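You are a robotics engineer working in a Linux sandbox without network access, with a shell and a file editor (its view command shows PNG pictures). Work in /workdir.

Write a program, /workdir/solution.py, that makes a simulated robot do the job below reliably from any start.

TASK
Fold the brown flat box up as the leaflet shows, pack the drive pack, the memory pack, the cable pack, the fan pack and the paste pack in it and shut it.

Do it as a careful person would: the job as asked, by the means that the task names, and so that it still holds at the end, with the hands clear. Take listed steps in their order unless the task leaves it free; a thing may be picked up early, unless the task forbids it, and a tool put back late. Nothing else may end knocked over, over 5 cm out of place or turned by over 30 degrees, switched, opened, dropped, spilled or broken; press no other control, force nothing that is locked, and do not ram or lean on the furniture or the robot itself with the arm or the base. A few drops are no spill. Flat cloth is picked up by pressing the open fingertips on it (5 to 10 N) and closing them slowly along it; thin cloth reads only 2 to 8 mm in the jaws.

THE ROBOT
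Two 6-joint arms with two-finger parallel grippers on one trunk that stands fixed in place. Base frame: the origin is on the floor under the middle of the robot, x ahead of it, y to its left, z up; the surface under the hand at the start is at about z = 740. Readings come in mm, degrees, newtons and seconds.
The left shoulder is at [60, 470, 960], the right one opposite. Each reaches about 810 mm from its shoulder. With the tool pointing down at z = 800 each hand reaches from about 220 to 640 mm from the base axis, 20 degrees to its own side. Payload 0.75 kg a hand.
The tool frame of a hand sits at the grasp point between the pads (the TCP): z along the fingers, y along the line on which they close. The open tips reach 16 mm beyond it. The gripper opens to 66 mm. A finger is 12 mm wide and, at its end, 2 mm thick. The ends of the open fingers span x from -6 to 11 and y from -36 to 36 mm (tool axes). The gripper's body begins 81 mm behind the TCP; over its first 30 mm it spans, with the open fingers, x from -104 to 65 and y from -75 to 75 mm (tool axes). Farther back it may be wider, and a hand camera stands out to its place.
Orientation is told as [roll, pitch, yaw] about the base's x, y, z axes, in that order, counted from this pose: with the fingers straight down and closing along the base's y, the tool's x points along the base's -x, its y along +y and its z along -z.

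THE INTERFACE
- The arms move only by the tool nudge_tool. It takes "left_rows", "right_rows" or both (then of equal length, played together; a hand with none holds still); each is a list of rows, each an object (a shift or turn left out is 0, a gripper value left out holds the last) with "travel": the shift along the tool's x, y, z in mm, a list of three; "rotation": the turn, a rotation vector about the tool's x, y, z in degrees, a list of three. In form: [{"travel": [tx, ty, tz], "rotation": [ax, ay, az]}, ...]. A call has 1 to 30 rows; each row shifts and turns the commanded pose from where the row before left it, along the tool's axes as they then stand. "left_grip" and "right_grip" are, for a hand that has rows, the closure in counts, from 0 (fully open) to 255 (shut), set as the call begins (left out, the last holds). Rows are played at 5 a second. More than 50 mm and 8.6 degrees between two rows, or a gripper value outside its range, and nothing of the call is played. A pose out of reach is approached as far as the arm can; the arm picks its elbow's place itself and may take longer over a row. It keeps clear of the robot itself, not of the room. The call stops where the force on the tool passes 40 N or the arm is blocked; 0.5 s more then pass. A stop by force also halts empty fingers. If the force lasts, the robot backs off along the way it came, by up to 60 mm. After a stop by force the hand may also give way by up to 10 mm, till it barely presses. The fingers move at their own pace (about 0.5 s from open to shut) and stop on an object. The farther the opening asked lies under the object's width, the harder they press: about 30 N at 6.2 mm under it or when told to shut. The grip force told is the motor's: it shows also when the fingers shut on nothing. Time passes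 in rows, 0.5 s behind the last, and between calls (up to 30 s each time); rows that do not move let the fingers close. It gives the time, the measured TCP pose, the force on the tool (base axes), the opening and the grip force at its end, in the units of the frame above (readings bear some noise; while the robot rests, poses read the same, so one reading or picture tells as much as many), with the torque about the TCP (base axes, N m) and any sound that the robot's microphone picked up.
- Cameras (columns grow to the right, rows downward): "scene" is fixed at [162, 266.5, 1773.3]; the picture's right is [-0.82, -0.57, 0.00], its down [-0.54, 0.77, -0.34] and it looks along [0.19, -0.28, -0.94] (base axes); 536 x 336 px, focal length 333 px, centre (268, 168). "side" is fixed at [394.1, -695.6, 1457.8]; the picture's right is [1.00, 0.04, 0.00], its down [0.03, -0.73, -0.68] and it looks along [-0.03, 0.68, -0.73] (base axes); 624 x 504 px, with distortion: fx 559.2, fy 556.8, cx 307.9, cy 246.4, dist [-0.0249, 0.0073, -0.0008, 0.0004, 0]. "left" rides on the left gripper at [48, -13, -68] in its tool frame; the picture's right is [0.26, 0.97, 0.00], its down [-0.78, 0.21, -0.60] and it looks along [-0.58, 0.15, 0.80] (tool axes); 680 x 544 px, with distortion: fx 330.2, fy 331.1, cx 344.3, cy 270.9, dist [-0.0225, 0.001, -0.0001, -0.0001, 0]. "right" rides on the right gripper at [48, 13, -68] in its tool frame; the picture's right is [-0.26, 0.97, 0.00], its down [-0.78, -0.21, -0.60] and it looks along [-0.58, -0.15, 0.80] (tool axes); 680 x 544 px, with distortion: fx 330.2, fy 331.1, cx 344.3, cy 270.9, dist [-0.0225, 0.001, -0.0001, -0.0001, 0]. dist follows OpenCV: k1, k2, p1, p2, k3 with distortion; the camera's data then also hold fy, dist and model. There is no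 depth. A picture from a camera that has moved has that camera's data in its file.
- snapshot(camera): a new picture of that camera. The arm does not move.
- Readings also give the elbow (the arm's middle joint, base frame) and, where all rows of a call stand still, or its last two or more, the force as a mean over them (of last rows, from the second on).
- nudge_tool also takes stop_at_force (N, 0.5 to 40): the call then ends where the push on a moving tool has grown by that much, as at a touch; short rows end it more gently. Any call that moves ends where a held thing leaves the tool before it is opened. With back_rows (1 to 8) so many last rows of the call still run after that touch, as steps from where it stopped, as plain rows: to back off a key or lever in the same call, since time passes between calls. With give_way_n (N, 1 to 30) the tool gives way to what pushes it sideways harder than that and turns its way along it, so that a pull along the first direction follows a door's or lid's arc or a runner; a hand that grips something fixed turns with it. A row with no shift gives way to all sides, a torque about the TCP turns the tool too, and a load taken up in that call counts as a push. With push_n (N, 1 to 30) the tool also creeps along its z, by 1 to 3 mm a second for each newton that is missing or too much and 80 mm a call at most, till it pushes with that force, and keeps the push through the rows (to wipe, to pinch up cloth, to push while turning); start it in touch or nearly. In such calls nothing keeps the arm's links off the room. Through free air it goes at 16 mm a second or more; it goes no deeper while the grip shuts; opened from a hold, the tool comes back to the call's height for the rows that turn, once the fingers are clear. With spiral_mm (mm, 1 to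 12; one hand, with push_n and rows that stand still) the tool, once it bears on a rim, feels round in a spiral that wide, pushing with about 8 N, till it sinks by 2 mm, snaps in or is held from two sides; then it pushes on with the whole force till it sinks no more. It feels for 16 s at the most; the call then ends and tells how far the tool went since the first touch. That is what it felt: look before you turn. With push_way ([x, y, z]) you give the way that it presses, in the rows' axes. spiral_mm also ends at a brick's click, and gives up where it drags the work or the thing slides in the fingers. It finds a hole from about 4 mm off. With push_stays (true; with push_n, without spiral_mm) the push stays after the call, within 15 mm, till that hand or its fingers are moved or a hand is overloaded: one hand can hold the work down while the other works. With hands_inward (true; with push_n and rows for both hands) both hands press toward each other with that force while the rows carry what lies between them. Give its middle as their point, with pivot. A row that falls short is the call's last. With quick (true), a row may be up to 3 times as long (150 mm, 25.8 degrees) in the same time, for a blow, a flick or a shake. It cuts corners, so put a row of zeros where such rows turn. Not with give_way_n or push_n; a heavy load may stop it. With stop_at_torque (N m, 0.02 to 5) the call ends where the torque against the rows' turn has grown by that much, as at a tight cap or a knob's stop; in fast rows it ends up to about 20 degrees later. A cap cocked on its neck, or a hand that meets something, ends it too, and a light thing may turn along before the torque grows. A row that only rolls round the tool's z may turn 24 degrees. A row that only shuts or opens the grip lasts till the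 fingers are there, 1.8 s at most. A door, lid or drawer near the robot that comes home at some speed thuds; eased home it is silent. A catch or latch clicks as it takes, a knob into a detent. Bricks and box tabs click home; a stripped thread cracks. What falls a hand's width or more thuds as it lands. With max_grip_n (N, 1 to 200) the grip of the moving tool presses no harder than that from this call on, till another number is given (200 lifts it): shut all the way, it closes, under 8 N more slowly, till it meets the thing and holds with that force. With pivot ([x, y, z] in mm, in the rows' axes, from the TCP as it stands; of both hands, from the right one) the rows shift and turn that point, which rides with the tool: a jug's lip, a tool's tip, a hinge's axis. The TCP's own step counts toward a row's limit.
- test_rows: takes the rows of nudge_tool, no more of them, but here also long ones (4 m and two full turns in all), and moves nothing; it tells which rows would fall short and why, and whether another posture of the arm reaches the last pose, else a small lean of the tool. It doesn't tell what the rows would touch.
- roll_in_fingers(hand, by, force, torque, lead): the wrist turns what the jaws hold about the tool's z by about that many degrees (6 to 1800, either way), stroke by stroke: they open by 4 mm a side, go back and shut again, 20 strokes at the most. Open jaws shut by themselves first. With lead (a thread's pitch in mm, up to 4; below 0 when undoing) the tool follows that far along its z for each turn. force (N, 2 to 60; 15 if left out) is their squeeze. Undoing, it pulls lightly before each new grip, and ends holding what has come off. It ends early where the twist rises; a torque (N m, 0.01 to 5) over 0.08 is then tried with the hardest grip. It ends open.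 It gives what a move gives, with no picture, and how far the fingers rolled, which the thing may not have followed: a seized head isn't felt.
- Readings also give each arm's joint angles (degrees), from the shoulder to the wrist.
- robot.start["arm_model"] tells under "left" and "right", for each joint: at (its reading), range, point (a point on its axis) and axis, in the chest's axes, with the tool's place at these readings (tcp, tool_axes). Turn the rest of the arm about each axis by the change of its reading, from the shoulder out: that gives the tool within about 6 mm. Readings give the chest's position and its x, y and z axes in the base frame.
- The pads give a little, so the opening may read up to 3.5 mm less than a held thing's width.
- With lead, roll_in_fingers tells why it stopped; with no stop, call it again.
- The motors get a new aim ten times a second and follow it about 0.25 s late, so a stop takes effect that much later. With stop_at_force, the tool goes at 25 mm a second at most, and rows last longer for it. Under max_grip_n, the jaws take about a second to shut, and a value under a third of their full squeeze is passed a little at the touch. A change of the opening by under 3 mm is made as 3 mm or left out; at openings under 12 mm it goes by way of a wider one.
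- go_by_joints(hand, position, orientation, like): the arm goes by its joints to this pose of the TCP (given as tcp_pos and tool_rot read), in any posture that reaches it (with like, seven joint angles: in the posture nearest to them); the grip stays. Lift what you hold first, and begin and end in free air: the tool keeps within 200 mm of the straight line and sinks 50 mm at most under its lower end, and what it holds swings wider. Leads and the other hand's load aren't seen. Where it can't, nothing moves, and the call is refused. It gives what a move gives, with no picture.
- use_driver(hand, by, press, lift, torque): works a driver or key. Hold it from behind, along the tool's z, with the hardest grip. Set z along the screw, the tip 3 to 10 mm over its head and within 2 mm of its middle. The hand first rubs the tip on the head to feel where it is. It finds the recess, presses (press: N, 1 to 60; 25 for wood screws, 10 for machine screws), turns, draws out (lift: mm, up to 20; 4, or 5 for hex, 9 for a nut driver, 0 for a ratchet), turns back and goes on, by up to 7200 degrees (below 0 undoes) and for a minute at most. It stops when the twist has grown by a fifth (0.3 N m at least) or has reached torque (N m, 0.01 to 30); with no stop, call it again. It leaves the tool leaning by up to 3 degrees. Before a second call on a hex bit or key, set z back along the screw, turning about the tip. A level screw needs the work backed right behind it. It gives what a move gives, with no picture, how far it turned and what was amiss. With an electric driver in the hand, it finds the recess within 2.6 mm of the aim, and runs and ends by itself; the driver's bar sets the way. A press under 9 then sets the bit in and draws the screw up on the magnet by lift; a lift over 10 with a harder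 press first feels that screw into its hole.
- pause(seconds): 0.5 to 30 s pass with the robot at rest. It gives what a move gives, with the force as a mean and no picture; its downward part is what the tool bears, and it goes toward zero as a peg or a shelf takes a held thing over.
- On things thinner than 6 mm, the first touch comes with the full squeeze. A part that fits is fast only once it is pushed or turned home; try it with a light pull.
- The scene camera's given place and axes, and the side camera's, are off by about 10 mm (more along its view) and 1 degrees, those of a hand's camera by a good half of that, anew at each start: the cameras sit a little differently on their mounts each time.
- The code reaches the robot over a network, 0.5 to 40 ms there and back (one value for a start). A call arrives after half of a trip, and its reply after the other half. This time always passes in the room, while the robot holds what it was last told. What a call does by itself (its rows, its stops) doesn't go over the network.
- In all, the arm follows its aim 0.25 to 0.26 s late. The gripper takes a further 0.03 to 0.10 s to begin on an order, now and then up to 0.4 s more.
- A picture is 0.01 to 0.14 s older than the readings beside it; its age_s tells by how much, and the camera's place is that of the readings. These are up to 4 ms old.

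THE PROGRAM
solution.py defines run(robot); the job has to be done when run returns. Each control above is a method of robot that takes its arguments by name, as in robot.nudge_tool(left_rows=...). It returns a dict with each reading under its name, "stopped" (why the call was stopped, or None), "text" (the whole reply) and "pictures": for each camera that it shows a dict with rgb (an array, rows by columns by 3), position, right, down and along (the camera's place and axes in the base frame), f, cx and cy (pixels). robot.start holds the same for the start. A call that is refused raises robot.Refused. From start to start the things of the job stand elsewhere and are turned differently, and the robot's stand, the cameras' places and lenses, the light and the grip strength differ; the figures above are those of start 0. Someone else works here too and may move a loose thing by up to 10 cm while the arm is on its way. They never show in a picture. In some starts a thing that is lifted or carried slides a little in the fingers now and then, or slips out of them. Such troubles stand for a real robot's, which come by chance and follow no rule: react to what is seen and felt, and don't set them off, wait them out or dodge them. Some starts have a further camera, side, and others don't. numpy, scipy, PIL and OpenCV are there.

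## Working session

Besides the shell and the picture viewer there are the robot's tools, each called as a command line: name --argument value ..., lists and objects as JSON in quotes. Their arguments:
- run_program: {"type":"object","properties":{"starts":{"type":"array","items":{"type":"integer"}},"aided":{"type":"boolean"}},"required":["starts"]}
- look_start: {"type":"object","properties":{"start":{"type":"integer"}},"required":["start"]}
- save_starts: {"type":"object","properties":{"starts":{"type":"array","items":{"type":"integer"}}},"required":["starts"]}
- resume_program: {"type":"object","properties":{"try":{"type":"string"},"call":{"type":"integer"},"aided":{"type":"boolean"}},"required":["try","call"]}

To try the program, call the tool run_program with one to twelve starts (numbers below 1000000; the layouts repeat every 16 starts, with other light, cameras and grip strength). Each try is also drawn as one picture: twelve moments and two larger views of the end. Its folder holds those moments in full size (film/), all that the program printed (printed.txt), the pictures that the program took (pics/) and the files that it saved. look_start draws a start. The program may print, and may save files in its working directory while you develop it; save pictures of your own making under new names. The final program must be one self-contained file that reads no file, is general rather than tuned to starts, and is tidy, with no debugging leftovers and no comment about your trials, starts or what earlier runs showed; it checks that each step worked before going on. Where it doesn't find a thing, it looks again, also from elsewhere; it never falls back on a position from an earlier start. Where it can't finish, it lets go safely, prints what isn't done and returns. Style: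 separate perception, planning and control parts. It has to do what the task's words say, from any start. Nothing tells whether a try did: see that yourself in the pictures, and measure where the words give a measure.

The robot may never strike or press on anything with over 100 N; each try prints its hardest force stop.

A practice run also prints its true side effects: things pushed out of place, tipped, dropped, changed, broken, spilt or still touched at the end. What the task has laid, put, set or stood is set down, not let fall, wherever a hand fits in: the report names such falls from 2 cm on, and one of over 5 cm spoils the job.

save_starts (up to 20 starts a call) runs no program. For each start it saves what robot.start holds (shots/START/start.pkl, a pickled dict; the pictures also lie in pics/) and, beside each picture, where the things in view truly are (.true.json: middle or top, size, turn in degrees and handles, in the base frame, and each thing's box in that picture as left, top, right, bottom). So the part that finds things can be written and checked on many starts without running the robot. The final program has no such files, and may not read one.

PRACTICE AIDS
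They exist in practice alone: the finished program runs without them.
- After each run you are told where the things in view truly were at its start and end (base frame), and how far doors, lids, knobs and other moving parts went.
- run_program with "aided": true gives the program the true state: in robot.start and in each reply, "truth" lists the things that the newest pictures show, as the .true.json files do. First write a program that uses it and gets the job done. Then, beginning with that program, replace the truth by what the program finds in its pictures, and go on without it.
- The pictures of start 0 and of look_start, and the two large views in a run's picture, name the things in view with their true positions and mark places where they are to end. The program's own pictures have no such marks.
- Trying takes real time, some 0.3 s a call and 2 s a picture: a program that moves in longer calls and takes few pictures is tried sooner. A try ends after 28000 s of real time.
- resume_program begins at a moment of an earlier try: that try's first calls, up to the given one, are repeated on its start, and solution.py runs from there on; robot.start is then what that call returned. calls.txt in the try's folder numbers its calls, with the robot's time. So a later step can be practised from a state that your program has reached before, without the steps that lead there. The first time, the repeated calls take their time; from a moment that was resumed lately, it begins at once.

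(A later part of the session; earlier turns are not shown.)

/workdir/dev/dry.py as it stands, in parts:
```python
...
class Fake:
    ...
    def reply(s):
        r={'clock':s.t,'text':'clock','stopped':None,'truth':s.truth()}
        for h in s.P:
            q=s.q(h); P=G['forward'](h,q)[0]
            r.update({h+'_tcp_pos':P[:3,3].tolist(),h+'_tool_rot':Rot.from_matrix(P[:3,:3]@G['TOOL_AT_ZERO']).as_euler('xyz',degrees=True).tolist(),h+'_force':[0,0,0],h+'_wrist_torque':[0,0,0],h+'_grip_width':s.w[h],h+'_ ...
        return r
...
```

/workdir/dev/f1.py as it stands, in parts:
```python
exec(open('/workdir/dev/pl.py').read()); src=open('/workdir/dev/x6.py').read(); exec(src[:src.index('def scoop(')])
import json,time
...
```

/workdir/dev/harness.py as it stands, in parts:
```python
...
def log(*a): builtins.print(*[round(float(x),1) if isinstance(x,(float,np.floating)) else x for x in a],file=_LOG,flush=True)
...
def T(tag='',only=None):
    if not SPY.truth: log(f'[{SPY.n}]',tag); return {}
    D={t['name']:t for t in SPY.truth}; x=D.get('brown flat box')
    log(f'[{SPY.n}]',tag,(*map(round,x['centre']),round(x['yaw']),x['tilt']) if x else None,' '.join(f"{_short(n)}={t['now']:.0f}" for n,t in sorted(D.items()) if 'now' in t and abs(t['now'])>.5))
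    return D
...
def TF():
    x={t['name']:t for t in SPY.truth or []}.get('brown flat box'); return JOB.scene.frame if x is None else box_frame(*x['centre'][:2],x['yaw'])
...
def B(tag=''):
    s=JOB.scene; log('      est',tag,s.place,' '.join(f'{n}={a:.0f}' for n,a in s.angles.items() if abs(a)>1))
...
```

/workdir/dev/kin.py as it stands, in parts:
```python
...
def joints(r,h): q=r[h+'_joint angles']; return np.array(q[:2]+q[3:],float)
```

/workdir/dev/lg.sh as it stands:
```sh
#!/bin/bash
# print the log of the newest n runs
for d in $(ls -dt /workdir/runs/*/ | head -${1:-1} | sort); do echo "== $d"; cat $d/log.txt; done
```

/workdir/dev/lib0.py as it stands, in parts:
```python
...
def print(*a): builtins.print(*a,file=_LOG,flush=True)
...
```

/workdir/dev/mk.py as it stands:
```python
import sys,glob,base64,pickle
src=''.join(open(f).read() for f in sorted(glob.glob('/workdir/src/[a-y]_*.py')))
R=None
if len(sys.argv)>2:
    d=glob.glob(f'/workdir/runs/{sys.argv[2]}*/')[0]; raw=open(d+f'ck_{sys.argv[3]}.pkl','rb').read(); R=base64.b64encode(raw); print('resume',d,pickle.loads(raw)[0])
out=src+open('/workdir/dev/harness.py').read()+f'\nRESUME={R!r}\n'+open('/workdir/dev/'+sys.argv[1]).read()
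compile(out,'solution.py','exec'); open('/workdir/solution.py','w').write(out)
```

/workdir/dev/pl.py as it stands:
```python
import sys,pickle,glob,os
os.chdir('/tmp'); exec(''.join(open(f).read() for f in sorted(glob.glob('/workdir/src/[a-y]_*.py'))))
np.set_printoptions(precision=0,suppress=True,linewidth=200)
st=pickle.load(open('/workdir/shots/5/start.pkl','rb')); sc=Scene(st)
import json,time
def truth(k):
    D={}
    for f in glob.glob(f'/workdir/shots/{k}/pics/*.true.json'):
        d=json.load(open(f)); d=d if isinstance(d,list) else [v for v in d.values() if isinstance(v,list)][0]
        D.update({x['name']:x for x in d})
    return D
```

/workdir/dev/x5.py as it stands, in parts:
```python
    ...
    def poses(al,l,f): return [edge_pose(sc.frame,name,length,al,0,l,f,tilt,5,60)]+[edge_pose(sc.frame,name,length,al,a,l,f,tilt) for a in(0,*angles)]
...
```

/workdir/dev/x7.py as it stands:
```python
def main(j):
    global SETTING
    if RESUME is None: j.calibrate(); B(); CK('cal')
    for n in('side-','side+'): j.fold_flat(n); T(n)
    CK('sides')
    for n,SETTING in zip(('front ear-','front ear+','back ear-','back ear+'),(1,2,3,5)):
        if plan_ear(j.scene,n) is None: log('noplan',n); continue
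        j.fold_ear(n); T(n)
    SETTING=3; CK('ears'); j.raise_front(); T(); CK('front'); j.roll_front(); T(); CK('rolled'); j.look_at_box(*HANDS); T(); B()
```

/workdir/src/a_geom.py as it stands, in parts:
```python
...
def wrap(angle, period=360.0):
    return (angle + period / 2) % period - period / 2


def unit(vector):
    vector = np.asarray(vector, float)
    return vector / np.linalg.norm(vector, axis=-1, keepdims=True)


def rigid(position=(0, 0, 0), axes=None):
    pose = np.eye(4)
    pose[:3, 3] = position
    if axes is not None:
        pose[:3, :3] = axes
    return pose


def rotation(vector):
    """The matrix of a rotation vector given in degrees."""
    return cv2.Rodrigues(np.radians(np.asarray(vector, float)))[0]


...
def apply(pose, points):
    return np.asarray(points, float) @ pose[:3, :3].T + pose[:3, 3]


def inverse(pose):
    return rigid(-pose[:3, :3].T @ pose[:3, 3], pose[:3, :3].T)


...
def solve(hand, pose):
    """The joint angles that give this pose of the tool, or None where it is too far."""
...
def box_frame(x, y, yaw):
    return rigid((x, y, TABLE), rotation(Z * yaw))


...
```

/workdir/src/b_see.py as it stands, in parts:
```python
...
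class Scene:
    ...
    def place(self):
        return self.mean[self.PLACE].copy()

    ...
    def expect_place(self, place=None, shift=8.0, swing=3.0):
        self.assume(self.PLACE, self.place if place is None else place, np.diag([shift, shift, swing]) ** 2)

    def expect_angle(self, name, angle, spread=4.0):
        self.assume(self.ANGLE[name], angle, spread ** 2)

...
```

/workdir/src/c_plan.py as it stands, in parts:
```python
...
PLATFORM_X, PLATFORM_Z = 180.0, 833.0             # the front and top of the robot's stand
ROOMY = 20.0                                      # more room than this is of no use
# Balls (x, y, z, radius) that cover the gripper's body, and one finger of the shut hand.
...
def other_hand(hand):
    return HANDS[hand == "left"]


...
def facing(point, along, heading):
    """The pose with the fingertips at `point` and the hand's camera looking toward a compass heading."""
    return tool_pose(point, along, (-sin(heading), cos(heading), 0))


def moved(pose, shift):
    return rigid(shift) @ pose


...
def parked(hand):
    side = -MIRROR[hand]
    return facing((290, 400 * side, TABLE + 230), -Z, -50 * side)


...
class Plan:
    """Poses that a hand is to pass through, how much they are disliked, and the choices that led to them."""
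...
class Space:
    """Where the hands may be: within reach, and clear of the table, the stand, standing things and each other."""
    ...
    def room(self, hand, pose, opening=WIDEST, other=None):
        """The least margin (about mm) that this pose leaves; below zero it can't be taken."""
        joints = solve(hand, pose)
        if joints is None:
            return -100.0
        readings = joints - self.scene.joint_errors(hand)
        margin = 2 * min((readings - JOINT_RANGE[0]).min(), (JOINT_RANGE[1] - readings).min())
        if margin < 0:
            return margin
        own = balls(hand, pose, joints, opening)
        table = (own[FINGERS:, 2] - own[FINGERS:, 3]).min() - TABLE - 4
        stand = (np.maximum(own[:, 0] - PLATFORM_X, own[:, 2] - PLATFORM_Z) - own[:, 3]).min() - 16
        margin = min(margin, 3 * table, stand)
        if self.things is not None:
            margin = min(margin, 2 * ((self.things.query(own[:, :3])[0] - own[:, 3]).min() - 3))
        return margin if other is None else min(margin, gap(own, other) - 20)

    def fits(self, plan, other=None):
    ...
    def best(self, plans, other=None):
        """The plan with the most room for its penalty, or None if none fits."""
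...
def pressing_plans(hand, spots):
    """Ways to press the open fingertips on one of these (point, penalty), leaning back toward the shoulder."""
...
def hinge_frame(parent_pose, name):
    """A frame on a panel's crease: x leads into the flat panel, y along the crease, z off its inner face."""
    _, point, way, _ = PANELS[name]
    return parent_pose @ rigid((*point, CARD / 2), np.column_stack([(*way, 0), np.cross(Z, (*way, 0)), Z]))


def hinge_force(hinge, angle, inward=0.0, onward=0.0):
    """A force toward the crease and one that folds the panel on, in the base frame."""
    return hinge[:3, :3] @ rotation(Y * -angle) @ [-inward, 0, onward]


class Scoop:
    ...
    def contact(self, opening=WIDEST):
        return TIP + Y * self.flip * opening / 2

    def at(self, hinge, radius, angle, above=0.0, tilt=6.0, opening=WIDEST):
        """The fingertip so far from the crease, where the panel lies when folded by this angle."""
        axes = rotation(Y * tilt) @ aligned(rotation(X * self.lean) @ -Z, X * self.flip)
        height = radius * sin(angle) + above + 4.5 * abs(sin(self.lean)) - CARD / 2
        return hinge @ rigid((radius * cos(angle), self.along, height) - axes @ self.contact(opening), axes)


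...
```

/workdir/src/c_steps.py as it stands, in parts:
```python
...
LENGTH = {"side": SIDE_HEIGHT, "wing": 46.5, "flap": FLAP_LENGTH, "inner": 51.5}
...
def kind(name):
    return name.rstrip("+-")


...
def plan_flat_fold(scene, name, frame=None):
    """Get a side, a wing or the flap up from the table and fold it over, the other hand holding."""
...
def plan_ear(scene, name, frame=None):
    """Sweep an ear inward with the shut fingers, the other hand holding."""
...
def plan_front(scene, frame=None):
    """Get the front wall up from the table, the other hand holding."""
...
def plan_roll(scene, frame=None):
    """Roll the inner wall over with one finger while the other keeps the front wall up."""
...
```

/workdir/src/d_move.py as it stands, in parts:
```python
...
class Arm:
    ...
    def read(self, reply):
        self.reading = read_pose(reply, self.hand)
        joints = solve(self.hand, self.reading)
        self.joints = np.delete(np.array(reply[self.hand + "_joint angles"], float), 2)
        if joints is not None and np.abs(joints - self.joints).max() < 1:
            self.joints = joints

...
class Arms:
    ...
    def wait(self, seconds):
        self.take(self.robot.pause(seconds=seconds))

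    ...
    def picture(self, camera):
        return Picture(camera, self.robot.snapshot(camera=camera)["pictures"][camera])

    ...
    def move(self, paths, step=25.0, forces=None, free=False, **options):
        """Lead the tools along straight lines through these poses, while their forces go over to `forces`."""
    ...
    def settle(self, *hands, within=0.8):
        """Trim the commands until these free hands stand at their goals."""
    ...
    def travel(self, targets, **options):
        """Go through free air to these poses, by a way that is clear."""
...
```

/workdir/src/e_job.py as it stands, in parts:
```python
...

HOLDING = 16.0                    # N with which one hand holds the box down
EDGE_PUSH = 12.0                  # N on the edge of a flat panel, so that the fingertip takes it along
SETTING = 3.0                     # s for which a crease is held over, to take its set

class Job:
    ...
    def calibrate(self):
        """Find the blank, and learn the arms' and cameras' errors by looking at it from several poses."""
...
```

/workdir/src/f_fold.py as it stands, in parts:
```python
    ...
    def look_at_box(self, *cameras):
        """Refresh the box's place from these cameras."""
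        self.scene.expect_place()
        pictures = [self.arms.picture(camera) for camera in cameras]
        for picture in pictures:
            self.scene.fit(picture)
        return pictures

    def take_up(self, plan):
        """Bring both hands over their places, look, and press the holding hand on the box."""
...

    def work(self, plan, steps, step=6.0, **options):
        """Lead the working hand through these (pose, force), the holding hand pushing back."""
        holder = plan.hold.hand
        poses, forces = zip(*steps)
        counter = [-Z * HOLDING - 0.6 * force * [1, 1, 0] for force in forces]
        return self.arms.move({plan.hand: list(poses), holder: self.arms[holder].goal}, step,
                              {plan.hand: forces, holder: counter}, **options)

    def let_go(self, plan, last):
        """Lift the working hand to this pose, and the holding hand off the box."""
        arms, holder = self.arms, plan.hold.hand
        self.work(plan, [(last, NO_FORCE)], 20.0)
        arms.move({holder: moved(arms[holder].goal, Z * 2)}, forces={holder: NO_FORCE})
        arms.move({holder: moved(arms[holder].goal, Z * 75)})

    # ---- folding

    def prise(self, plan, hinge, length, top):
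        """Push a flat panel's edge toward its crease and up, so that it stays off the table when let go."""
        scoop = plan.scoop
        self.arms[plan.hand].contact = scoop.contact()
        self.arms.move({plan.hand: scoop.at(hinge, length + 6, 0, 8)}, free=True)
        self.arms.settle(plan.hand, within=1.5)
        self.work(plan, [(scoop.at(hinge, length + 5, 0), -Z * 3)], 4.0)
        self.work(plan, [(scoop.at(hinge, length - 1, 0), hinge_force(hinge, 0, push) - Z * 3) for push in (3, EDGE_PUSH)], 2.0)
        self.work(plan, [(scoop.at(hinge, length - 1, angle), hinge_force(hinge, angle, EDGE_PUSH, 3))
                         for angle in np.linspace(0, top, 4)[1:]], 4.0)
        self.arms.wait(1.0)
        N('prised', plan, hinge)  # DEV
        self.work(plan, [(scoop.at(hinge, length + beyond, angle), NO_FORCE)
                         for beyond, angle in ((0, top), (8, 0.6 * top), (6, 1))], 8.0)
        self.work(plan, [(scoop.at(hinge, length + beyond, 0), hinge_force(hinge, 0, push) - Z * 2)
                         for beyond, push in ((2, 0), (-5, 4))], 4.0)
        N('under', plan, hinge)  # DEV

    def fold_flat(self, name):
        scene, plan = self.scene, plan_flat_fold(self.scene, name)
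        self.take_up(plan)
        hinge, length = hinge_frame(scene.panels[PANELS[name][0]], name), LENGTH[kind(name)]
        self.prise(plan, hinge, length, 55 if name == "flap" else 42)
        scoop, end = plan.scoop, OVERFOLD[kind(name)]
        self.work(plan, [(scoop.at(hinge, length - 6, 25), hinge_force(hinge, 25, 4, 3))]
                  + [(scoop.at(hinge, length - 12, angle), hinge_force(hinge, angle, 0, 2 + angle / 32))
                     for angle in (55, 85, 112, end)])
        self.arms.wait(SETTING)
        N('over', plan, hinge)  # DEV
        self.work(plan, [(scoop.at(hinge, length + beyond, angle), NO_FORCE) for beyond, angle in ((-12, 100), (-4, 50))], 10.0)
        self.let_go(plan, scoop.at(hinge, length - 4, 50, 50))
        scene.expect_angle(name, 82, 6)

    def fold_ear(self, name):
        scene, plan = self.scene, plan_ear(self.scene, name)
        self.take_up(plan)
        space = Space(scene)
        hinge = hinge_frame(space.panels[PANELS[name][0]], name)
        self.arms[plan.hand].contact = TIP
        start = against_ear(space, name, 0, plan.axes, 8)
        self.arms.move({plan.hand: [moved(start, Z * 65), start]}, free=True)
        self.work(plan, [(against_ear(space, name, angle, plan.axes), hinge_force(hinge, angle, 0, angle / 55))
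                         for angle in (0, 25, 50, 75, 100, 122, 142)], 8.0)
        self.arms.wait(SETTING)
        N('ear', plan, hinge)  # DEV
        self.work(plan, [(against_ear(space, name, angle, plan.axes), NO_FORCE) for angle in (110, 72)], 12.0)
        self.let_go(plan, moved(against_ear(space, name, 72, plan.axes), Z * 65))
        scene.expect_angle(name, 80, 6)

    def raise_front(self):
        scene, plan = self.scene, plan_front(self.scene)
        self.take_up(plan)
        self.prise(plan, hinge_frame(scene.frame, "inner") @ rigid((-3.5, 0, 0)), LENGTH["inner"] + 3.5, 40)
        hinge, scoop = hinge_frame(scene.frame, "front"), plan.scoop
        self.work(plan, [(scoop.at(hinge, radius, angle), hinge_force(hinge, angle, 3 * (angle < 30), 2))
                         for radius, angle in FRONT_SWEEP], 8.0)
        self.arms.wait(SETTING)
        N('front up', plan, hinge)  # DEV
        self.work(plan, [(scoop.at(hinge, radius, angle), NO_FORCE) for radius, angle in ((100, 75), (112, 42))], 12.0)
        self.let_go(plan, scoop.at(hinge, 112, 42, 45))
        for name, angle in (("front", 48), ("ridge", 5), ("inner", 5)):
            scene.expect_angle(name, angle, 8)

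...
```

```bash
cd /workdir/dev; cat > x8.py <<'E'
def drag(j,h,pt,P,fs,sgn=1):
    A=j.arms; sc=j.scene; pl=Space(sc).best(pressing_plans(h,[(pt,0)]),A[other_hand(h)].balls)
    A.travel({h:pl.poses[1]}); A.move({h:moved(pl.poses[0],Z*6)},free=True); A.settle(h); A.move({h:pl.poses[0]},4.,{h:-Z*P})
    t=np.cross(Z,unit((pt-SHOULDER[h])*[1,1,0]))*sgn; p0=apply(A[h].pose,TIP); F0=TF(); loc=apply(inverse(F0),p0); o=[]
    r=np.linalg.norm((pt-SHOULDER[h])[:2]); dq=lambda:(solve(h,A[h].aim)[0]-A[h].joints[0])*JOINT_STIFFNESS[0]/r*1000*MIRROR[h]*sgn
    for f in fs:
        A.move({h:A[h].goal},forces={h:-Z*P+t*f})
        o.append('%d:w%.1f r%.0f tip%.1f card%.1f'%(f,dq(),-A.reply[h+'_force']@t,(apply(A[h].pose,TIP)-p0)@t,(apply(TF(),loc)-p0)@t))
    log(h,'P',P,'Fz',A.reply[h+'_force'][2],'lean pen',pl.penalty,' | '.join(o))
    A[h].goal=moved(A[h].goal,(apply(A[h].pose,TIP)-p0)*[1,1,0]); A.move({h:A[h].goal},forces={h:-Z*P})
def up(j,h):
    A=j.arms; A.move({h:moved(A[h].goal,Z*2)},forces={h:NO_FORCE}); A.move({h:moved(A[h].goal,Z*70)})
def main(j):
    A=j.arms; sc=j.scene; A.picture('scene')
    drag(j,'right',apply(sc.frame,(0,40,3)),16,(2,4,6,8,10,13,16)); up(j,'right'); j.look_at_box('right')
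    drag(j,'right',apply(sc.frame,(0,40,3)),8,(2,4,6,8,10),-1); up(j,'right'); j.look_at_box('right')
    A.travel({'right':parked('right')})
    drag(j,'left',apply(sc.frame,(0,120,3)),24,())
    drag(j,'right',apply(sc.frame,(0,-60,3)),8,(2,4,6,8,10,13,16)); up(j,'right'); up(j,'left')
E
python3 mk.py x8.py 021 cal; python3 dry.py 7 | cut -c1-100
```

```text
resume /workdir/runs/021_start7/ 21
Traceback (most recent call last):
  File "solution.py", line 1313, in run
    try: main(j)
  File "solution.py", line 1331, in main
    drag(j,'right',apply(sc.frame,(0,40,3)),16,(2,4,6,8,10,13,16)); up(j,'right'); j.look_at_box('ri
    ~~~~^^^^^^^^^^^^^^^^^^^^^^^^^^^^^^^^^^^^^^^^^^^^^^^^^^^^^^^^^^
  File "solution.py", line 1324, in drag
    o.append('%d:w%.1f r%.0f tip%.1f card%.1f'%(f,dq(),-A.reply[h+'_force']@t,(apply(A[h].pose,TIP)-
TypeError: bad operand type for unary -: 'list'
```

resume_program --try "021_start7" --call 21 --aided true

```text
start 7: the program ran to its end; ended at 33 s after 8 calls; force stops 0; side effects: flat box is still touched; picture: runs/024_start7/film.png
truly, at the start (base frame, mm): brown flat box middle [439.0, -99.0, 741.0], turned 3.0 degrees; drive pack middle [583.0, 351.0, 748.0], turned -17.0 degrees; brown flat box inside top [439.0, -97.0, 743.0], turned 3.0 degrees; memory pack middle [423.0, 327.0, 748.0], turned -133.0 degrees; cable pack middle [607.0, -329.0, 749.0], turned -16.0 degrees; fan pack middle [461.0, -379.0, 749.0], turned -83.0 degrees; paste pack middle [405.0, 466.0, 749.0], turned 15.0 degrees; brown flat box lid middle [428.0, 122.0, 741.0], turned to 0.0 degrees (shut 90.0, open 0.0); brown flat box left lid wing middle [311.0, 120.0, 741.0], turned to 0.0 degrees (shut 90.0, open 0.0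); brown flat box lid flap middle [423.0, 225.0, 741.0], turned to 0.0 degrees (shut 90.0, open 0.0); brown flat box back wall middle [434.0, 14.0, 741.0], turned to -0.0 degrees (shut 90.0, open 0.0); brown flat box right lid wing middle [546.0, 131.0, 741.0], turned to 0.0 degrees (shut 90.0, open 0.0); brown flat box left back ear middle [306.0, 7.0, 741.0], turned to 0.0 degrees (shut 90.0, open 0.0); brown flat box front wall middle [445.0, -212.0, 741.0], turned to -0.0 degrees (shut 90.0, open 0.0); brown flat box left front ear middle [317.0, -218.0, 741.0], turned to -0.0 degrees (shut 90.0, open 0.0); brown flat box wall top middle [446.0, -242.0, 741.0], turned to -0.0 degrees (shut 90.0, open 0.0)
truly, at the end (base frame, mm): brown flat box middle [439.0, -99.0, 741.0], turned 3.0 degrees; drive pack middle [583.0, 351.0, 748.0], turned -17.0 degrees; brown flat box inside top [439.0, -97.0, 743.0], turned 3.0 degrees; memory pack middle [423.0, 327.0, 748.0], turned -133.0 degrees; cable pack middle [607.0, -329.0, 749.0], turned -16.0 degrees; fan pack middle [461.0, -379.0, 749.0], turned -83.0 degrees; paste pack middle [405.0, 466.0, 749.0], turned 15.0 degrees; brown flat box back wall middle [434.0, 14.0, 741.0], turned to 0.0 degrees (shut 90.0, open 0.0); brown flat box right side middle [567.0, -93.0, 741.0], turned to 0.0 degrees (shut 90.0, open 0.0); brown flat box left side middle [311.0, -105.0, 741.0], turned to 0.0 degrees (shut 90.0, open 0.0); brown flat box right back ear middle [562.0, 20.0, 741.0], turned to 0.0 degrees (shut 90.0, open 0.0); brown flat box left back ear middle [306.0, 7.0, 741.0], turned to 0.0 degrees (shut 90.0, open 0.0); brown flat box front wall middle [445.0, -212.0, 742.0], turned to -0.0 degrees (shut 90.0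, open 0.0); brown flat box lid middle [428.0, 122.0, 741.0], turned to -0.0 degrees (shut 90.0, open 0.0); brown flat box wall top middle [446.0, -242.0, 742.0], turned to -0.0 degrees (shut 90.0, open 0.0); brown flat box lid flap middle [423.0, 225.0, 741.0], turned to -0.0 degrees (shut 90.0, open 0.0)
truly, parts that move: brown flat box lid turns from 90 (shut) to 0 (open) degrees: 0 at the start, 0 to 0 on the way, -0 at the end; brown flat box left lid wing turns from 90 (shut) to 0 (open) degrees: 0 at the start, 0 to 0 on the way, 0 at the end; brown flat box lid flap turns from 90 (shut) to 0 (open) degrees: 0 at the start, 0 to 0 on the way, -0 at the end; brown flat box back wall turns from 90 (shut) to 0 (open) degrees: -0 at the start, -0 to -0 on the way, 0 at the end; brown flat box right lid wing turns from 90 (shut) to 0 (open) degrees: 0 at the start, 0 to 0 on the way, 0 at the end; brown flat box left back ear turns from 90 (shut) to 0 (open) degrees: 0 at the start, 0 to 0 on the way, 0 at the end; brown flat box front wall turns from 90 (shut) to 0 (open) degrees: -0 at the start, -0 to -0 on the way, -0 at the end; brown flat box left front ear turns from 90 (shut) to 0 (open) degrees: -0 at the start, -0 to -0 on the way, -0 at the end
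```

```bash
cd /workdir; dev/lg.sh 1
```

```text
== /workdir/runs/024_start7/
Traceback (most recent call last):
  File "solution.py", line 1313, in run
    try: main(j)
         ~~~~^^^
  File "solution.py", line 1331, in main
    drag(j,'right',apply(sc.frame,(0,40,3)),16,(2,4,6,8,10,13,16)); up(j,'right'); j.look_at_box('right')
    ~~~~^^^^^^^^^^^^^^^^^^^^^^^^^^^^^^^^^^^^^^^^^^^^^^^^^^^^^^^^^^
  File "solution.py", line 1324, in drag
    o.append('%d:w%.1f r%.0f tip%.1f card%.1f'%(f,dq(),-A.reply[h+'_force']@t,(apply(A[h].pose,TIP)-p0)@t,(apply(TF(),loc)-p0)@t))
                                                       ^^^^^^^^^^^^^^^^^^^^
TypeError: bad operand type for unary -: 'list'
```

```bash
cd /workdir/dev; sed -i "s/-A.reply\[h+'_force'\]@t/-t@A.reply[h+'_force']/" x8.py
cat > go.sh <<'E'
#!/bin/bash
# go.sh start xN.py [run ck]: build, dry-run; a failed dry run leaves a solution.py that stops at once
cd /workdir/dev; s=$1; shift; python3 mk.py "$@" || { echo "(" > ../solution.py; exit; }
o=$(python3 dry.py $((s%16)) 2>&1); if echo "$o" | grep -q -E 'Error|Traceback|File "'; then echo "$o" | tail -12 | cut -c1-200; echo "(" > ../solution.py; else echo "$o" | grep -E 'DRY|noplan|FAIL' | sort | uniq -c | head -5; echo built; fi
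E
chmod +x go.sh; ./go.sh 7 x8.py 021 cal
```

```text
resume /workdir/runs/021_start7/ 21
built
```

resume_program --try "021_start7" --call 21 --aided true

```text
start 7: the program ran to its end; ended at 83 s after 59 calls; force stops 0; side effects: none; picture: runs/025_start7/film.png
truly, at the start (base frame, mm): brown flat box middle [439.0, -99.0, 741.0], turned 3.0 degrees; drive pack middle [583.0, 351.0, 748.0], turned -17.0 degrees; brown flat box inside top [439.0, -97.0, 743.0], turned 3.0 degrees; memory pack middle [423.0, 327.0, 748.0], turned -133.0 degrees; cable pack middle [607.0, -329.0, 749.0], turned -16.0 degrees; fan pack middle [461.0, -379.0, 749.0], turned -83.0 degrees; paste pack middle [405.0, 466.0, 749.0], turned 15.0 degrees; brown flat box lid middle [428.0, 122.0, 741.0], turned to 0.0 degrees (shut 90.0, open 0.0); brown flat box left lid wing middle [311.0, 120.0, 741.0], turned to 0.0 degrees (shut 90.0, open 0.0); brown flat box lid flap middle [423.0, 225.0, 741.0], turned to 0.0 degrees (shut 90.0, open 0.0); brown flat box back wall middle [434.0, 14.0, 741.0], turned to -0.0 degrees (shut 90.0, open 0.0); brown flat box right lid wing middle [546.0, 131.0, 741.0], turned to 0.0 degrees (shut 90.0, open 0.0); brown flat box left back ear middle [306.0, 7.0, 741.0], turned to 0.0 degrees (shut 90.0, open 0.0); brown flat box front wall middle [445.0, -212.0, 741.0], turned to -0.0 degrees (shut 90.0, open 0.0); brown flat box left front ear middle [317.0, -218.0, 741.0], turned to -0.0 degrees (shut 90.0, open 0.0); brown flat box wall top middle [446.0, -242.0, 741.0], turned to -0.0 degrees (shut 90.0, open 0.0)
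truly, at the end (base frame, mm): brown flat box middle [435.0, -85.0, 742.0], turned 4.0 degrees; drive pack middle [583.0, 351.0, 748.0], turned -17.0 degrees; brown flat box inside top [435.0, -83.0, 743.0], turned 4.0 degrees; memory pack middle [423.0, 327.0, 748.0], turned -133.0 degrees; cable pack middle [607.0, -329.0, 749.0], turned -16.0 degrees; fan pack middle [461.0, -379.0, 749.0], turned -83.0 degrees; paste pack middle [405.0, 466.0, 749.0], turned 15.0 degrees; brown flat box back wall middle [428.0, 28.0, 742.0], turned to -0.0 degrees (shut 90.0, open 0.0); brown flat box front wall middle [442.0, -198.0, 741.0], turned to -0.0 degrees (shut 90.0, open 0.0); brown flat box wall top middle [443.0, -228.0, 741.0], turned to 0.0 degrees (shut 90.0, open 0.0); brown flat box lid middle [421.0, 136.0, 741.0], turned to -0.0 degrees (shut 90.0, open 0.0); brown flat box inner wall middle [445.0, -257.0, 741.0], turned to -0.0 degrees (shut 90.0, open 0.0); brown flat box left back ear middle [300.0, 19.0, 742.0], turned to 0.0 degrees (shut 90.0, open 0.0); brown flat box right back ear middle [555.0, 35.0, 742.0], turned to 0.0 degrees (shut 90.0, open 0.0); brown flat box right side middle [563.0, -77.0, 742.0], turned to 0.0 degrees (shut 90.0, open 0.0); brown flat box left side middle [307.0, -93.0, 742.0], turned to 0.0 degrees (shut 90.0, open 0.0)
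truly, parts that move: brown flat box lid turns from 90 (shut) to 0 (open) degrees: 0 at the start, 0 to 0 on the way, -0 at the end; brown flat box left lid wing turns from 90 (shut) to 0 (open) degrees: 0 at the start, 0 to 0.1 on the way, 0.1 at the end; brown flat box lid flap turns from 90 (shut) to 0 (open) degrees: 0 at the start, 0 to 0 on the way, 0 at the end; brown flat box back wall turns from 90 (shut) to 0 (open) degrees: -0 at the start, -0 to -0 on the way, -0 at the end; brown flat box right lid wing turns from 90 (shut) to 0 (open) degrees: 0 at the start, 0 to 0.1 on the way, 0.1 at the end; brown flat box left back ear turns from 90 (shut) to 0 (open) degrees: 0 at the start, 0 to 0 on the way, 0 at the end; brown flat box front wall turns from 90 (shut) to 0 (open) degrees: -0 at the start, -0 to 0.1 on the way, -0 at the end; brown flat box left front ear turns from 90 (shut) to 0 (open) degrees: -0 at the start, -0 to -0 on the way, 0 at the end
```

```bash
cd /workdir; dev/lg.sh 1
```

```text
== /workdir/runs/025_start7/
right P 16 Fz 23.0 lean pen 2.2 2:w2.5 r2 tip0.0 card-0.0 | 4:w4.3 r4 tip0.2 card-0.0 | 6:w6.4 r7 tip0.5 card-0.0 | 8:w8.3 r8 tip0.6 card-0.0 | 10:w10.3 r9 tip0.8 card-0.0 | 13:w11.3 r11 tip8.6 card7.0 | 16:w11.6 r11 tip21.1 card18.0
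right P 8 Fz 12.0 lean pen 2.2 2:w1.5 r1 tip0.2 card0.0 | 4:w3.5 r2 tip0.2 card0.1 | 6:w5.2 r5 tip1.1 card0.1 | 8:w6.2 r6 tip4.8 card3.8 | 10:w7.3 r6 tip9.2 card8.0
left P 24 Fz 30.9 lean pen 2.2 
right P 8 Fz 18.8 lean pen 2.2 2:w2.0 r2 tip-0.0 card0.0 | 4:w3.8 r3 tip0.2 card0.0 | 6:w5.9 r5 tip0.2 card0.0 | 8:w7.9 r7 tip0.4 card0.0 | 10:w9.7 r9 tip0.4 card0.0 | 13:w12.2 r11 tip2.4 card0.0 | 16:w14.2 r12 tip5.7 card0.0
```

```bash
cd /workdir/dev
cat >> harness.py <<'E'
def verbose(j):
    mv=j.arms.move
    def m(paths,*a,**k):
        r=mv(paths,*a,**k); A=j.arms; F=TF(); R=F[:3,:3].T; o=[]
        if k.get('free'): return r
        for h in paths:
            a=A[h]; p=apply(a.pose,a.contact)
            o.append('%s tip%s err%s want%s F%s'%(h[0],*[str(np.round(x).astype(int).tolist()).replace(' ','') for x in(apply(inverse(F),p),R@(p-apply(a.goal,a.contact)),R@a.force,-R@A.reply[h+'_force'])]))
        T(' '.join(o)); return r
    j.arms.move=m
E
cat > x9.py <<'E'
def main(j):
    j.arms.travel({h:parked(h) for h in HANDS}); j.look_at_box('scene'); verbose(j)
    j.scene.expect_angle('side+',0,1); j.scene.expect_angle('front ear+',0,1)
    plan=plan_flat_fold(j.scene,'side+'); log(solve(plan.hand,plan.poses[1]),solve(plan.hold.hand,plan.hold.poses[0]),plan.hold.poses[0][:3,2]*100)
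    j.take_up(plan); B(); j.prise(plan,hinge_frame(j.scene.frame,'side+'),52,42); j.let_go(plan,moved(j.arms[plan.hand].goal,Z*70))
    plan=plan_front(j.scene); log(solve(plan.hand,plan.poses[1]),solve(plan.hold.hand,plan.hold.poses[0]),plan.hold.poses[0][:3,2]*100)
    j.take_up(plan); B(); j.prise(plan,hinge_frame(j.scene.frame,"inner")@rigid((-3.5,0,0)),55,40); j.let_go(plan,moved(j.arms[plan.hand].goal,Z*70))
E
./go.sh 7 x9.py 023 ears
```

```text
resume /workdir/runs/023_start7/ 100
built
```

resume_program --try "023_start7" --call 100 --aided true

```text
start 7: the program ran to its end; ended at 218 s after 38 calls; force stops 0; side effects: none; picture: runs/026_start7/film.png
truly, at the start (base frame, mm): brown flat box middle [439.0, -99.0, 741.0], turned 3.0 degrees; drive pack middle [583.0, 351.0, 748.0], turned -17.0 degrees; brown flat box inside top [439.0, -97.0, 743.0], turned 3.0 degrees; memory pack middle [423.0, 327.0, 748.0], turned -133.0 degrees; cable pack middle [607.0, -329.0, 749.0], turned -16.0 degrees; fan pack middle [461.0, -379.0, 749.0], turned -83.0 degrees; paste pack middle [405.0, 466.0, 749.0], turned 15.0 degrees; brown flat box lid middle [428.0, 122.0, 741.0], turned to 0.0 degrees (shut 90.0, open 0.0); brown flat box left lid wing middle [311.0, 120.0, 741.0], turned to 0.0 degrees (shut 90.0, open 0.0); brown flat box lid flap middle [423.0, 225.0, 741.0], turned to 0.0 degrees (shut 90.0, open 0.0); brown flat box back wall middle [434.0, 14.0, 741.0], turned to -0.0 degrees (shut 90.0, open 0.0); brown flat box right lid wing middle [546.0, 131.0, 741.0], turned to 0.0 degrees (shut 90.0, open 0.0); brown flat box left back ear middle [306.0, 7.0, 741.0], turned to 0.0 degrees (shut 90.0, open 0.0);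 brown flat box front wall middle [445.0, -212.0, 741.0], turned to -0.0 degrees (shut 90.0, open 0.0); brown flat box left front ear middle [317.0, -218.0, 741.0], turned to -0.0 degrees (shut 90.0, open 0.0); brown flat box wall top middle [446.0, -242.0, 741.0], turned to -0.0 degrees (shut 90.0, open 0.0)
truly, at the end (base frame, mm): brown flat box middle [407.0, -83.0, 742.0], turned -2.0 degrees; drive pack middle [583.0, 351.0, 748.0], turned -17.0 degrees; brown flat box inside top [407.0, -81.0, 743.0], turned -2.0 degrees; memory pack middle [423.0, 327.0, 748.0], turned -133.0 degrees; cable pack middle [607.0, -329.0, 749.0], turned -16.0 degrees; fan pack middle [461.0, -379.0, 749.0], turned -83.0 degrees; paste pack middle [405.0, 466.0, 749.0], turned 15.0 degrees; brown flat box inner wall middle [402.0, -255.0, 742.0], turned to 0.9 degrees (shut 90.0, open 0.0); brown flat box wall top middle [403.0, -226.0, 742.0], turned to 0.8 degrees (shut 90.0, open 0.0); brown flat box front wall middle [404.0, -196.0, 741.0], turned to -0.0 degrees (shut 90.0, open 0.0); brown flat box back wall middle [411.0, 31.0, 742.0], turned to 0.0 degrees (shut 90.0, open 0.0); brown flat box left back ear middle [329.0, 6.0, 776.0], turned to 84.6 degrees (shut 90.0, open 0.0); brown flat box left front ear middle [322.0, -170.0, 775.0], turned to 76.6 degrees (shut 90.0, open 0.0); brown flat box right side middle [535.0, -87.0, 742.0], turned to 0.0 degrees (shut 90.0, open 0.0); brown flat box left side middle [298.0, -79.0, 767.0], turned to 72.6 degrees (shut 90.0, open 0.0); brown flat box right back ear middle [539.0, 26.0, 742.0], turned to 0.2 degrees (shut 90.0, open 0.0)
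truly, parts that move: brown flat box lid turns from 90 (shut) to 0 (open) degrees: 0 at the start, 0 to 0 on the way, -0 at the end; brown flat box left lid wing turns from 90 (shut) to 0 (open) degrees: 0 at the start, 0 to 0 on the way, 0 at the end; brown flat box lid flap turns from 90 (shut) to 0 (open) degrees: 0 at the start, 0 to 0 on the way, 0 at the end; brown flat box back wall turns from 90 (shut) to 0 (open) degrees: -0 at the start, -0 to -0 on the way, 0 at the end; brown flat box right lid wing turns from 90 (shut) to 0 (open) degrees: 0 at the start, 0 to 0 on the way, 0 at the end; brown flat box left back ear turns from 90 (shut) to 0 (open) degrees: 0 at the start, -10 to 149.1 on the way, 84.6 at the end; brown flat box front wall turns from 90 (shut) to 0 (open) degrees: -0 at the start, -0 to 0.6 on the way, -0 at the end; brown flat box left front ear turns from 90 (shut) to 0 (open) degrees: -0 at the start, -10 to 142.7 on the way, 76.6 at the end
```

```bash
cd /workdir; dev/lg.sh 1 | sed 's/-fear=7.//; s/-side=7.//; s/, 74[12],/,/'
```

```text
== /workdir/runs/026_start7/
[ 23.4  58.3  55.6  22.9  64.5 106.6] [60.  61.1 60.8  0.  10.1 -0. ] [ 37.2 -64.3 -66.9]
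right room 19.9 pen 8.2 hold 8.9 17.0
[108] l tip[-17,-36,7] err[1,0,0] want[0,0,-16] F[3,-7,-20] (431, -104, -1, 0) -bear=85  
      est  [ 432.7 -109.9   -2.2] side-=72 front ear-=78 back ear-=80
[113] r tip[158,-65,2] err[-1,-1,0] want[0,0,-3] F[7,4,-11] l tip[-16,-36,7] err[1,0,0] want[0,0,-16] F[4,-7,-20] (431, -104, -1, 0) -bear=85  
[114] r tip[155,-64,2] err[-4,-2,1] want[-12,0,-3] F[-19,-3,-3] l tip[25,-14,7] err[37,22,0] want[7,0,-16] F[1,-3,-19] (427, -104, -2, 0) -bear=84  
[115] r tip[127,-47,10] err[-35,13,-25] want[-11,0,-6] F[-12,-7,5] l tip[37,-19,6] err[35,21,0] want[7,0,-16] F[-3,3,-17] (413, -99, -4, 0) -bear=84  
[116] prised tip(r27,19° y-47) F13,-5 w66/0 | (413, -99, -4, 0) -bear=84  
[117] r tip[183,-60,4] err[2,0,2] want[0,0,0] F[12,6,-3] l tip[6,-39,7] err[3,1,0] want[0,0,-16] F[-5,7,-18] (413, -99, -4, 0) -bear=84  
[118] r tip[169,-63,2] err[-2,-3,0] want[-4,0,-2] F[-14,-5,0] l tip[18,-31,7] err[15,10,0] want[2,0,-16] F[-4,4,-17] (413, -99, -4, 0) -bear=84  
[118] under tip(r67,0° y-63) F14,0 w66/0 | (413, -99, -4, 0) -bear=84  
[119] r tip[168,-59,71] err[-2,1,-1] want[0,0,0] F[0,-1,4] l tip[6,-38,7] err[4,2,0] want[0,0,-16] F[0,-2,-21] (413, -99, -4, 0) -bear=84  
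[120] l tip[7,-38,7] err[4,2,-1] want[0,0,0] F[3,-5,1] (413, -99, -4, 0) -bear=84  
[121] l tip[4,-35,69] err[1,5,-14] want[0,0,0] F[-7,9,5] (413, -99, -4, 0) -bear=84  
[ 24.2  31.5 107.5   8.6  38.6  19.8] [ 44.8  58.1  67.4  65.8  30.5 -90.5] [  8.6 -73.8 -66.9]
right room 20.0 pen 0.0 hold 12.7 11.7
[127] l tip[21,44,7] err[0,1,0] want[0,0,-16] F[3,-3,-18] (413, -99, -4, 0) -bear=84 
      est  [ 413.3 -106.1   -4.5] side-=72 front ear-=78 back ear-=80
[130] r tip[-4,-212,0] err[-2,-2,0] want[0,0,-3] F[9,6,-11] l tip[21,44,6] err[0,1,0] want[0,0,-16] F[3,-2,-20] (413, -99, -4, 0) -bear=84 
[131] r tip[-1,-203,2] err[1,10,2] want[0,12,-3] F[5,9,-2] l tip[18,26,7] err[-7,-7,1] want[0,-7,-16] F[0,-3,-16] (411, -90, -3, 0) fwall=1 -bear=93  
[132] r tip[-5,-185,35] err[-4,22,0] want[0,11,-5] F[0,1,5] l tip[17,14,7] err[-12,-12,1] want[0,-7,-16] F[2,-3,-15] (407, -83, -2, 0) innerwall=1 -bear=101   walltop=1
[133] prised tip(r54,39° y-5) F0,-6 w66/0 | (407, -83, -2, 0) innerwall=1 -bear=101   walltop=1
[134] r tip[-2,-227,2] err[0,0,1] want[0,0,0] F[-2,-1,-3] l tip[31,25,7] err[2,-1,0] want[0,0,-16] F[-2,1,-18] (407, -83, -2, 0) innerwall=1 -bear=85   walltop=1
[135] r tip[0,-207,4] err[1,8,4] want[0,4,-2] F[6,3,-2] l tip[25,20,7] err[-5,-6,0] want[0,-2,-16] F[-2,2,-16] (407, -83, -2, 0) innerwall=1 -bear=85   walltop=1
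[135] under tip(r64,2° y-0) F3,2 w66/0 | (407, -83, -2, 0) innerwall=1 -bear=85   walltop=1
[136] r tip[0,-214,73] err[2,2,3] want[0,0,0] F[1,-1,5] l tip[28,22,7] err[-1,-4,0] want[0,0,-16] F[-3,2,-17] (407, -83, -2, 0) innerwall=1 -bear=85   walltop=1
[137] l tip[28,24,7] err[-2,-3,-2] want[0,0,0] F[-1,1,2] (407, -83, -2, 0) innerwall=1 -bear=85   walltop=1
[138] l tip[25,27,76] err[-5,1,-7] want[0,0,0] F[-7,7,6] (407, -83, -2, 0) innerwall=1 -bear=85   walltop=1
```

```bash
cd /workdir
python3 - <<'E'
p='/workdir/src/f_fold.py'; s=open(p).read()
old=s[s.index("    def work(self"):s.index("    def let_go(")]
s=s.replace(old,'''    def work(self, plan, steps, step=6.0, **options):
        """Lead the working hand through these (pose, force)."""
        poses, forces = zip(*steps)
        return self.arms.move({plan.hand: list(poses)}, step, {plan.hand: forces}, **options)

    def lift_off(self, hand):
        self.arms.move({hand: moved(self.arms[hand].goal, Z * 2)}, forces={hand: NO_FORCE})
        self.arms.move({hand: moved(self.arms[hand].goal, Z * 75)})

''')
old=s[s.index("    def let_go("):s.index("    # ---- folding")]
s=s.replace(old,'''    def let_go(self, plan, last):
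        """Lift the working hand to this pose, and the holding hand off the box."""
        self.work(plan, [(last, NO_FORCE)], 20.0)
        self.lift_off(plan.hold.hand)

    def slide_box(self, place):
        """Draw the box over the table toward this place, with the fingertips pressed on its floor."""
        scene, arms = self.scene, self.arms
        plan = plan_slide(scene, place)
        hand = plan.hand
        log('slide', hand, scene.place, '->', np.array(place), plan.room)  # DEV
        arms.travel({hand: plan.poses[0], other_hand(hand): parked(other_hand(hand))}, openings={hand: WIDEST})
        arms[hand].contact = TIP
        arms.move({hand: moved(plan.poses[1], Z * 6)}, free=True)
        arms.move({hand: plan.poses[1]}, 4.0, {hand: -Z * DRAWING})
        start = arms[hand].pose
        way = plan.poses[-2][:3, 3] - plan.poses[1][:3, 3]
        drag = 0.6 * DRAWING * way / max(np.linalg.norm(way), 25.0) - Z * DRAWING
        arms.move({hand: plan.poses[2:-1]}, 8.0, {hand: drag})
        end = arms[hand].pose
        arms[hand].goal = moved(arms[hand].goal, (end - arms[hand].goal)[:3, 3] * [1, 1, 0])
        self.lift_off(hand)
        frame = end @ inverse(start) @ scene.frame
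        scene.expect_place((*frame[:2, 3], math.degrees(math.atan2(frame[1, 0], frame[0, 0]))))
        B('felt')  # DEV
        scene.expect_place(None, 15.0, 6.0)
        for camera in ("scene", hand):
            scene.fit(arms.picture(camera))
        B('seen'); T('slid')  # DEV

''')
old=s[s.index("    def prise("):s.index("    def fold_flat(")]
s=s.replace(old,'''    def prise(self, plan, hinge, length, top):
        """Push a flat panel's edge toward its crease and up, so that it stays off the table when let go,
        and get the fingertip under it. Gives the crease's frame as it was felt."""
        scoop, arm = plan.scoop, self.arms[plan.hand]
        arm.contact = scoop.contact()

        def felt():
            tip = apply(inverse(hinge) @ arm.pose, arm.contact)
            slid = tip[0] - math.sqrt(length ** 2 - min(abs(tip[2]), 0.8 * length) ** 2)
            return hinge @ rigid(X * slid) if -14 < slid < 6 else hinge

        self.arms.move({plan.hand: scoop.at(hinge, length + 7, 0, 8)}, free=True)
        self.arms.settle(plan.hand, within=1.5)
        self.work(plan, [(scoop.at(hinge, length + 6, 0), -Z * 3)], 4.0)
        self.work(plan, [(scoop.at(hinge, length - 1, 0), hinge_force(hinge, 0, push) - Z * 3) for push in (3, EDGE_PUSH)], 2.0)
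        N('pushed', plan, hinge)  # DEV
        hinge = felt()
        self.work(plan, [(scoop.at(hinge, length - 1, angle), hinge_force(hinge, angle, EDGE_PUSH, 3))
                         for angle in np.linspace(0, top, 4)[1:]], 4.0)
        self.arms.wait(1.0)
        hinge = felt()
        N('prised', plan, hinge)  # DEV
        self.work(plan, [(scoop.at(hinge, length + beyond, angle), NO_FORCE)
                         for beyond, angle in ((0, top), (9, 0.6 * top), (8, 1))], 8.0)
        self.work(plan, [(scoop.at(hinge, length + beyond, 0), hinge_force(hinge, 0, push) - Z * 2)
                         for beyond, push in ((2, 0), (-5, 5))], 4.0)
        return hinge

''')
s=s.replace("        self.prise(plan, hinge, length, 55","        hinge = self.prise(plan, hinge, length, 55")
s=s.replace('''        self.prise(plan, hinge_frame(scene.frame, "inner") @ rigid((-3.5, 0, 0)), LENGTH["inner"] + 3.5, 40)
        hinge, scoop = hinge_frame(scene.frame, "front"), plan.scoop
''','''        ridge = (RIDGE_V + INNER_V) / 2 - WALL_V
        hinge = self.prise(plan, hinge_frame(scene.frame, "front") @ rigid(X * ridge), 55.0, 45) @ rigid(X * -ridge)
        scoop = plan.scoop
''')
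s=s.replace("hinge_force(hinge, angle, 0, angle / 55))\n                         for angle in (0, 25, 50, 75, 100, 122, 142)]","hinge_force(hinge, angle, 0, angle / 90))\n                         for angle in (0, 25, 50, 75, 100, 122, 142)]")
open(p,'w').write(s)
p='/workdir/src/e_job.py'; s=open(p).read()
s=s.replace("HOLDING = 16.0 ","HOLDING = 21.0 ").replace("EDGE_PUSH = 12.0 ","DRAWING = 9.0                     # N with which it presses to draw the box along\nEDGE_PUSH = 9.0  ").replace("SETTING = 3.0","SETTING = 5.0")
open(p,'w').write(s)
p='/workdir/src/c_plan.py'; s=open(p).read()
s=s.replace("""        if margin < 0:
            return margin
""","""        margin = min(margin, 0.8 * (joints[2] - STRETCHED))
        if margin < 0:
            return margin
""").replace("ROOMY = 20.0 ","STRETCHED = 28.0                                  # the elbow's angle from which on the arm presses well\nROOMY = 20.0 ")
open(p,'w').write(s)
p='/workdir/src/c_steps.py'; s=open(p).read()
s+='''

def plan_slide(scene, place):
    """Press on the floor and draw the box to this place. The fingers grip the card only while nearly upright."""
    space, start = Space(scene), scene.place
    change = np.array([place[0] - start[0], place[1] - start[1], wrap(place[2] - start[2])])
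    parts = 2 + int(abs(change[2]) // 15)
    frames = [box_frame(*(start + change * part / parts)) @ inverse(space.frame) for part in range(parts + 1)]
    plans = []
    for hand, u, v, lean, heading in itertools.product(HANDS, (0, -35, 35), (0, -30, 30), (0, 12, 20), range(0, 360, 45)):
        point = apply(space.frame, (u, v, CARD + 4.5 * sin(lean)))
        back = rotation(Z * -change[2] / 2) @ unit((SHOULDER[hand] - point) * [1, 1, 0])
        level = np.array([cos(heading), sin(heading), 0])
        if lean == 0 or abs(np.dot(level, back)) > 0.7:
            pose = facing(point, -Z * cos(lean) - level * np.sign(np.dot(level, back)) * sin(lean), heading)
            poses = [moved(pose, Z * 75), *(frame @ pose for frame in frames), moved(frames[-1] @ pose, Z * 75)]
            plans.append(Plan(hand, poses, 0.4 * lean + 0.04 * math.hypot(u, v)))
    fitting = [plan for plan in plans if space.fits(Plan(plan.hand, plan.poses[:2]))]
    return Space(scene, without=list(PANELS)).best(fitting)
'''
open(p,'w').write(s)
E
cat > dev/f2.py <<'E'
exec(open('/workdir/dev/pl.py').read())
from multiprocessing import Pool
def setup(**a):
    for n in CREASES: sc.mean[sc.ANGLE[n]]=a.get(kind(n).replace(' ','_'),0)
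def cell(p):
    F=box_frame(*p); o=''
    def add(c,r):
        return '.' if r is None else c if min(r.room,r.hold.room)>7 else ','
    setup(); o+=add('s',plan_flat_fold(sc,'side-',F)); setup(side=80); o+=add('S',plan_flat_fold(sc,'side+',F))
    for c,n in zip('eEbB',('front ear-','front ear+','back ear-','back ear+')): o+=add(c,plan_ear(sc,n,F))
    setup(side=78,front_ear=80,back_ear=80); o+=add('u',plan_front(sc,F))+add('r',plan_roll(sc,F))
    setup(side=90,front_ear=90,back_ear=80,front=90,ridge=90,inner=90)
    for c,n in zip('wWf',('wing-','wing+','flap')): o+=add(c,plan_flat_fold(sc,n,F))
    return o
with Pool(2) as P:
  for yaw in(-30,-15,0,15,30):
    print('yaw',yaw,'y=-160..40')
    for x in(370,400,430,460): print(x,' '.join(P.map(cell,[(x,y,yaw) for y in range(-160,41,50)])))
E
time python3 dev/f2.py
```

```text
yaw -30 y=-160..40
370 sS.Eb.urw,, sS.Eb.,r,., sS.Eb.ur.., sS.Eb,ur... sS.EbBur...
400 ,,.,b.,rw., sS.Eb.ur,., sS.Eb.ur.., sS.Eb.ur... sS.Eb,ur...
430 .,.Eb.,,w., sS.Eb.ur,., sS.Eb.ur... sS.Eb.ur... sS.Eb.ur...
460 .,.,b....., ,SeEb.ur,., sSeEb.ur... sSeEb.ur... sSeEb.,r...
yaw -15 y=-160..40
370 .,.Eb.urw., .S.Eb.,,,., .S.EbB,,.,, .S.EbB,,.., .S.EbB,r...
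400 sS,Eb.,,w., sS.Eb.,,,., sS.Eb.,,.., sS.EbB,,... sS.EbB.r...
430 .S,Eb.,,w., sSeEb.,,,., sSeEb.,,.., sSeEb.ur... sSeEbB,r...
460 .,,,b...w., sSeEb.,,.., sSeEb.ur... sSeEb..r... s,eEb.,r...
yaw 0 y=-160..40
370 .,,E..ur.Wf .S,E.B,r.Wf .S,E,B,r.Wf .S,E,B.r.,, .S,E,B.,...
400 .SeE,.ur,Wf .SeE,B,r,Wf .SeEbB,r.Wf .SeEbB,r.,, .SeEbB.,...
430 .,eEb.urwWf ,SeEb.ur.Wf ,SeEbB,r.Wf ,.eEbB.,... ,,eEbB.,...
460 .,eEb.,rw., .,eEb.ur.,f s.eEb..,.,, ,.eEbB.r... s.e,bB.,...
yaw 15 y=-160..40
370 .SeE.B,r.W, .SeE.B,r.Wf .SeE.B,r.,f .SeE.B,,.,, .SeE.B,,...
400 ,SeE.,,r.W, s,eE.B,r.Wf sSeE.B,r.Wf sSeE.B,r.W, sSe,.B,r...
430 ,,eE..ur.Wf s.eE,B,r.Wf sSeE,B,r.Wf sSe,bB,r.W, sSe.bB.r...
460 ..,Eb.,,wW, s.eEb,,rwWf s.e,bB,r,Wf sSe.bB,r.,, sSe.bB.r...
yaw 30 y=-160..40
370 s,eE.B,r..f s,eE.B,r..f sSeE.B,r..f sSeE.B,r..f sSe..B,r...
400 s,eE.B,,.Wf sSeE.Bu,.Wf sSeE.B,r.Wf sSe..B,r.,f sSe..B,,...
430 s,eE.B,r.Wf sSeE.B,r.Wf sSe..B,r.W, sSe..B,r.Wf sSe..B,r.,f
460 ,.,,..,,.W, sSe.,B,r.Wf sSe.bB,r.Wf sSe.bB,r.Wf sSe.bB,r.Wf
real	2m47.796s
user	4m46.545s
sys	0m0.188s
```

```bash
cd /workdir
cat > dev/x7.py <<'E'
def todo(j,plan,do,*a):
    if plan(j.scene,*a) is None: log('noplan',a); return
    do(*a); T(str(a)); B()
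def main(j):
    if RESUME is None: j.calibrate(); B(); CK('cal')
    j.slide_box((425,-50,15))
    for n in('side-','side+'): todo(j,plan_flat_fold,j.fold_flat,n)
    CK('sides')
    for n in('back ear+','front ear-','front ear+'): todo(j,plan_ear,j.fold_ear,n)
    j.slide_box((430,-150,0)); todo(j,plan_ear,j.fold_ear,'back ear-')
    CK('ears'); todo(j,plan_front,j.raise_front); CK('front'); todo(j,plan_roll,j.roll_front); CK('rolled'); j.look_at_box(*HANDS); T(); B()
E
dev/go.sh 7 x7.py 021 cal
```

```text
resume /workdir/runs/021_start7/ 21
built
```

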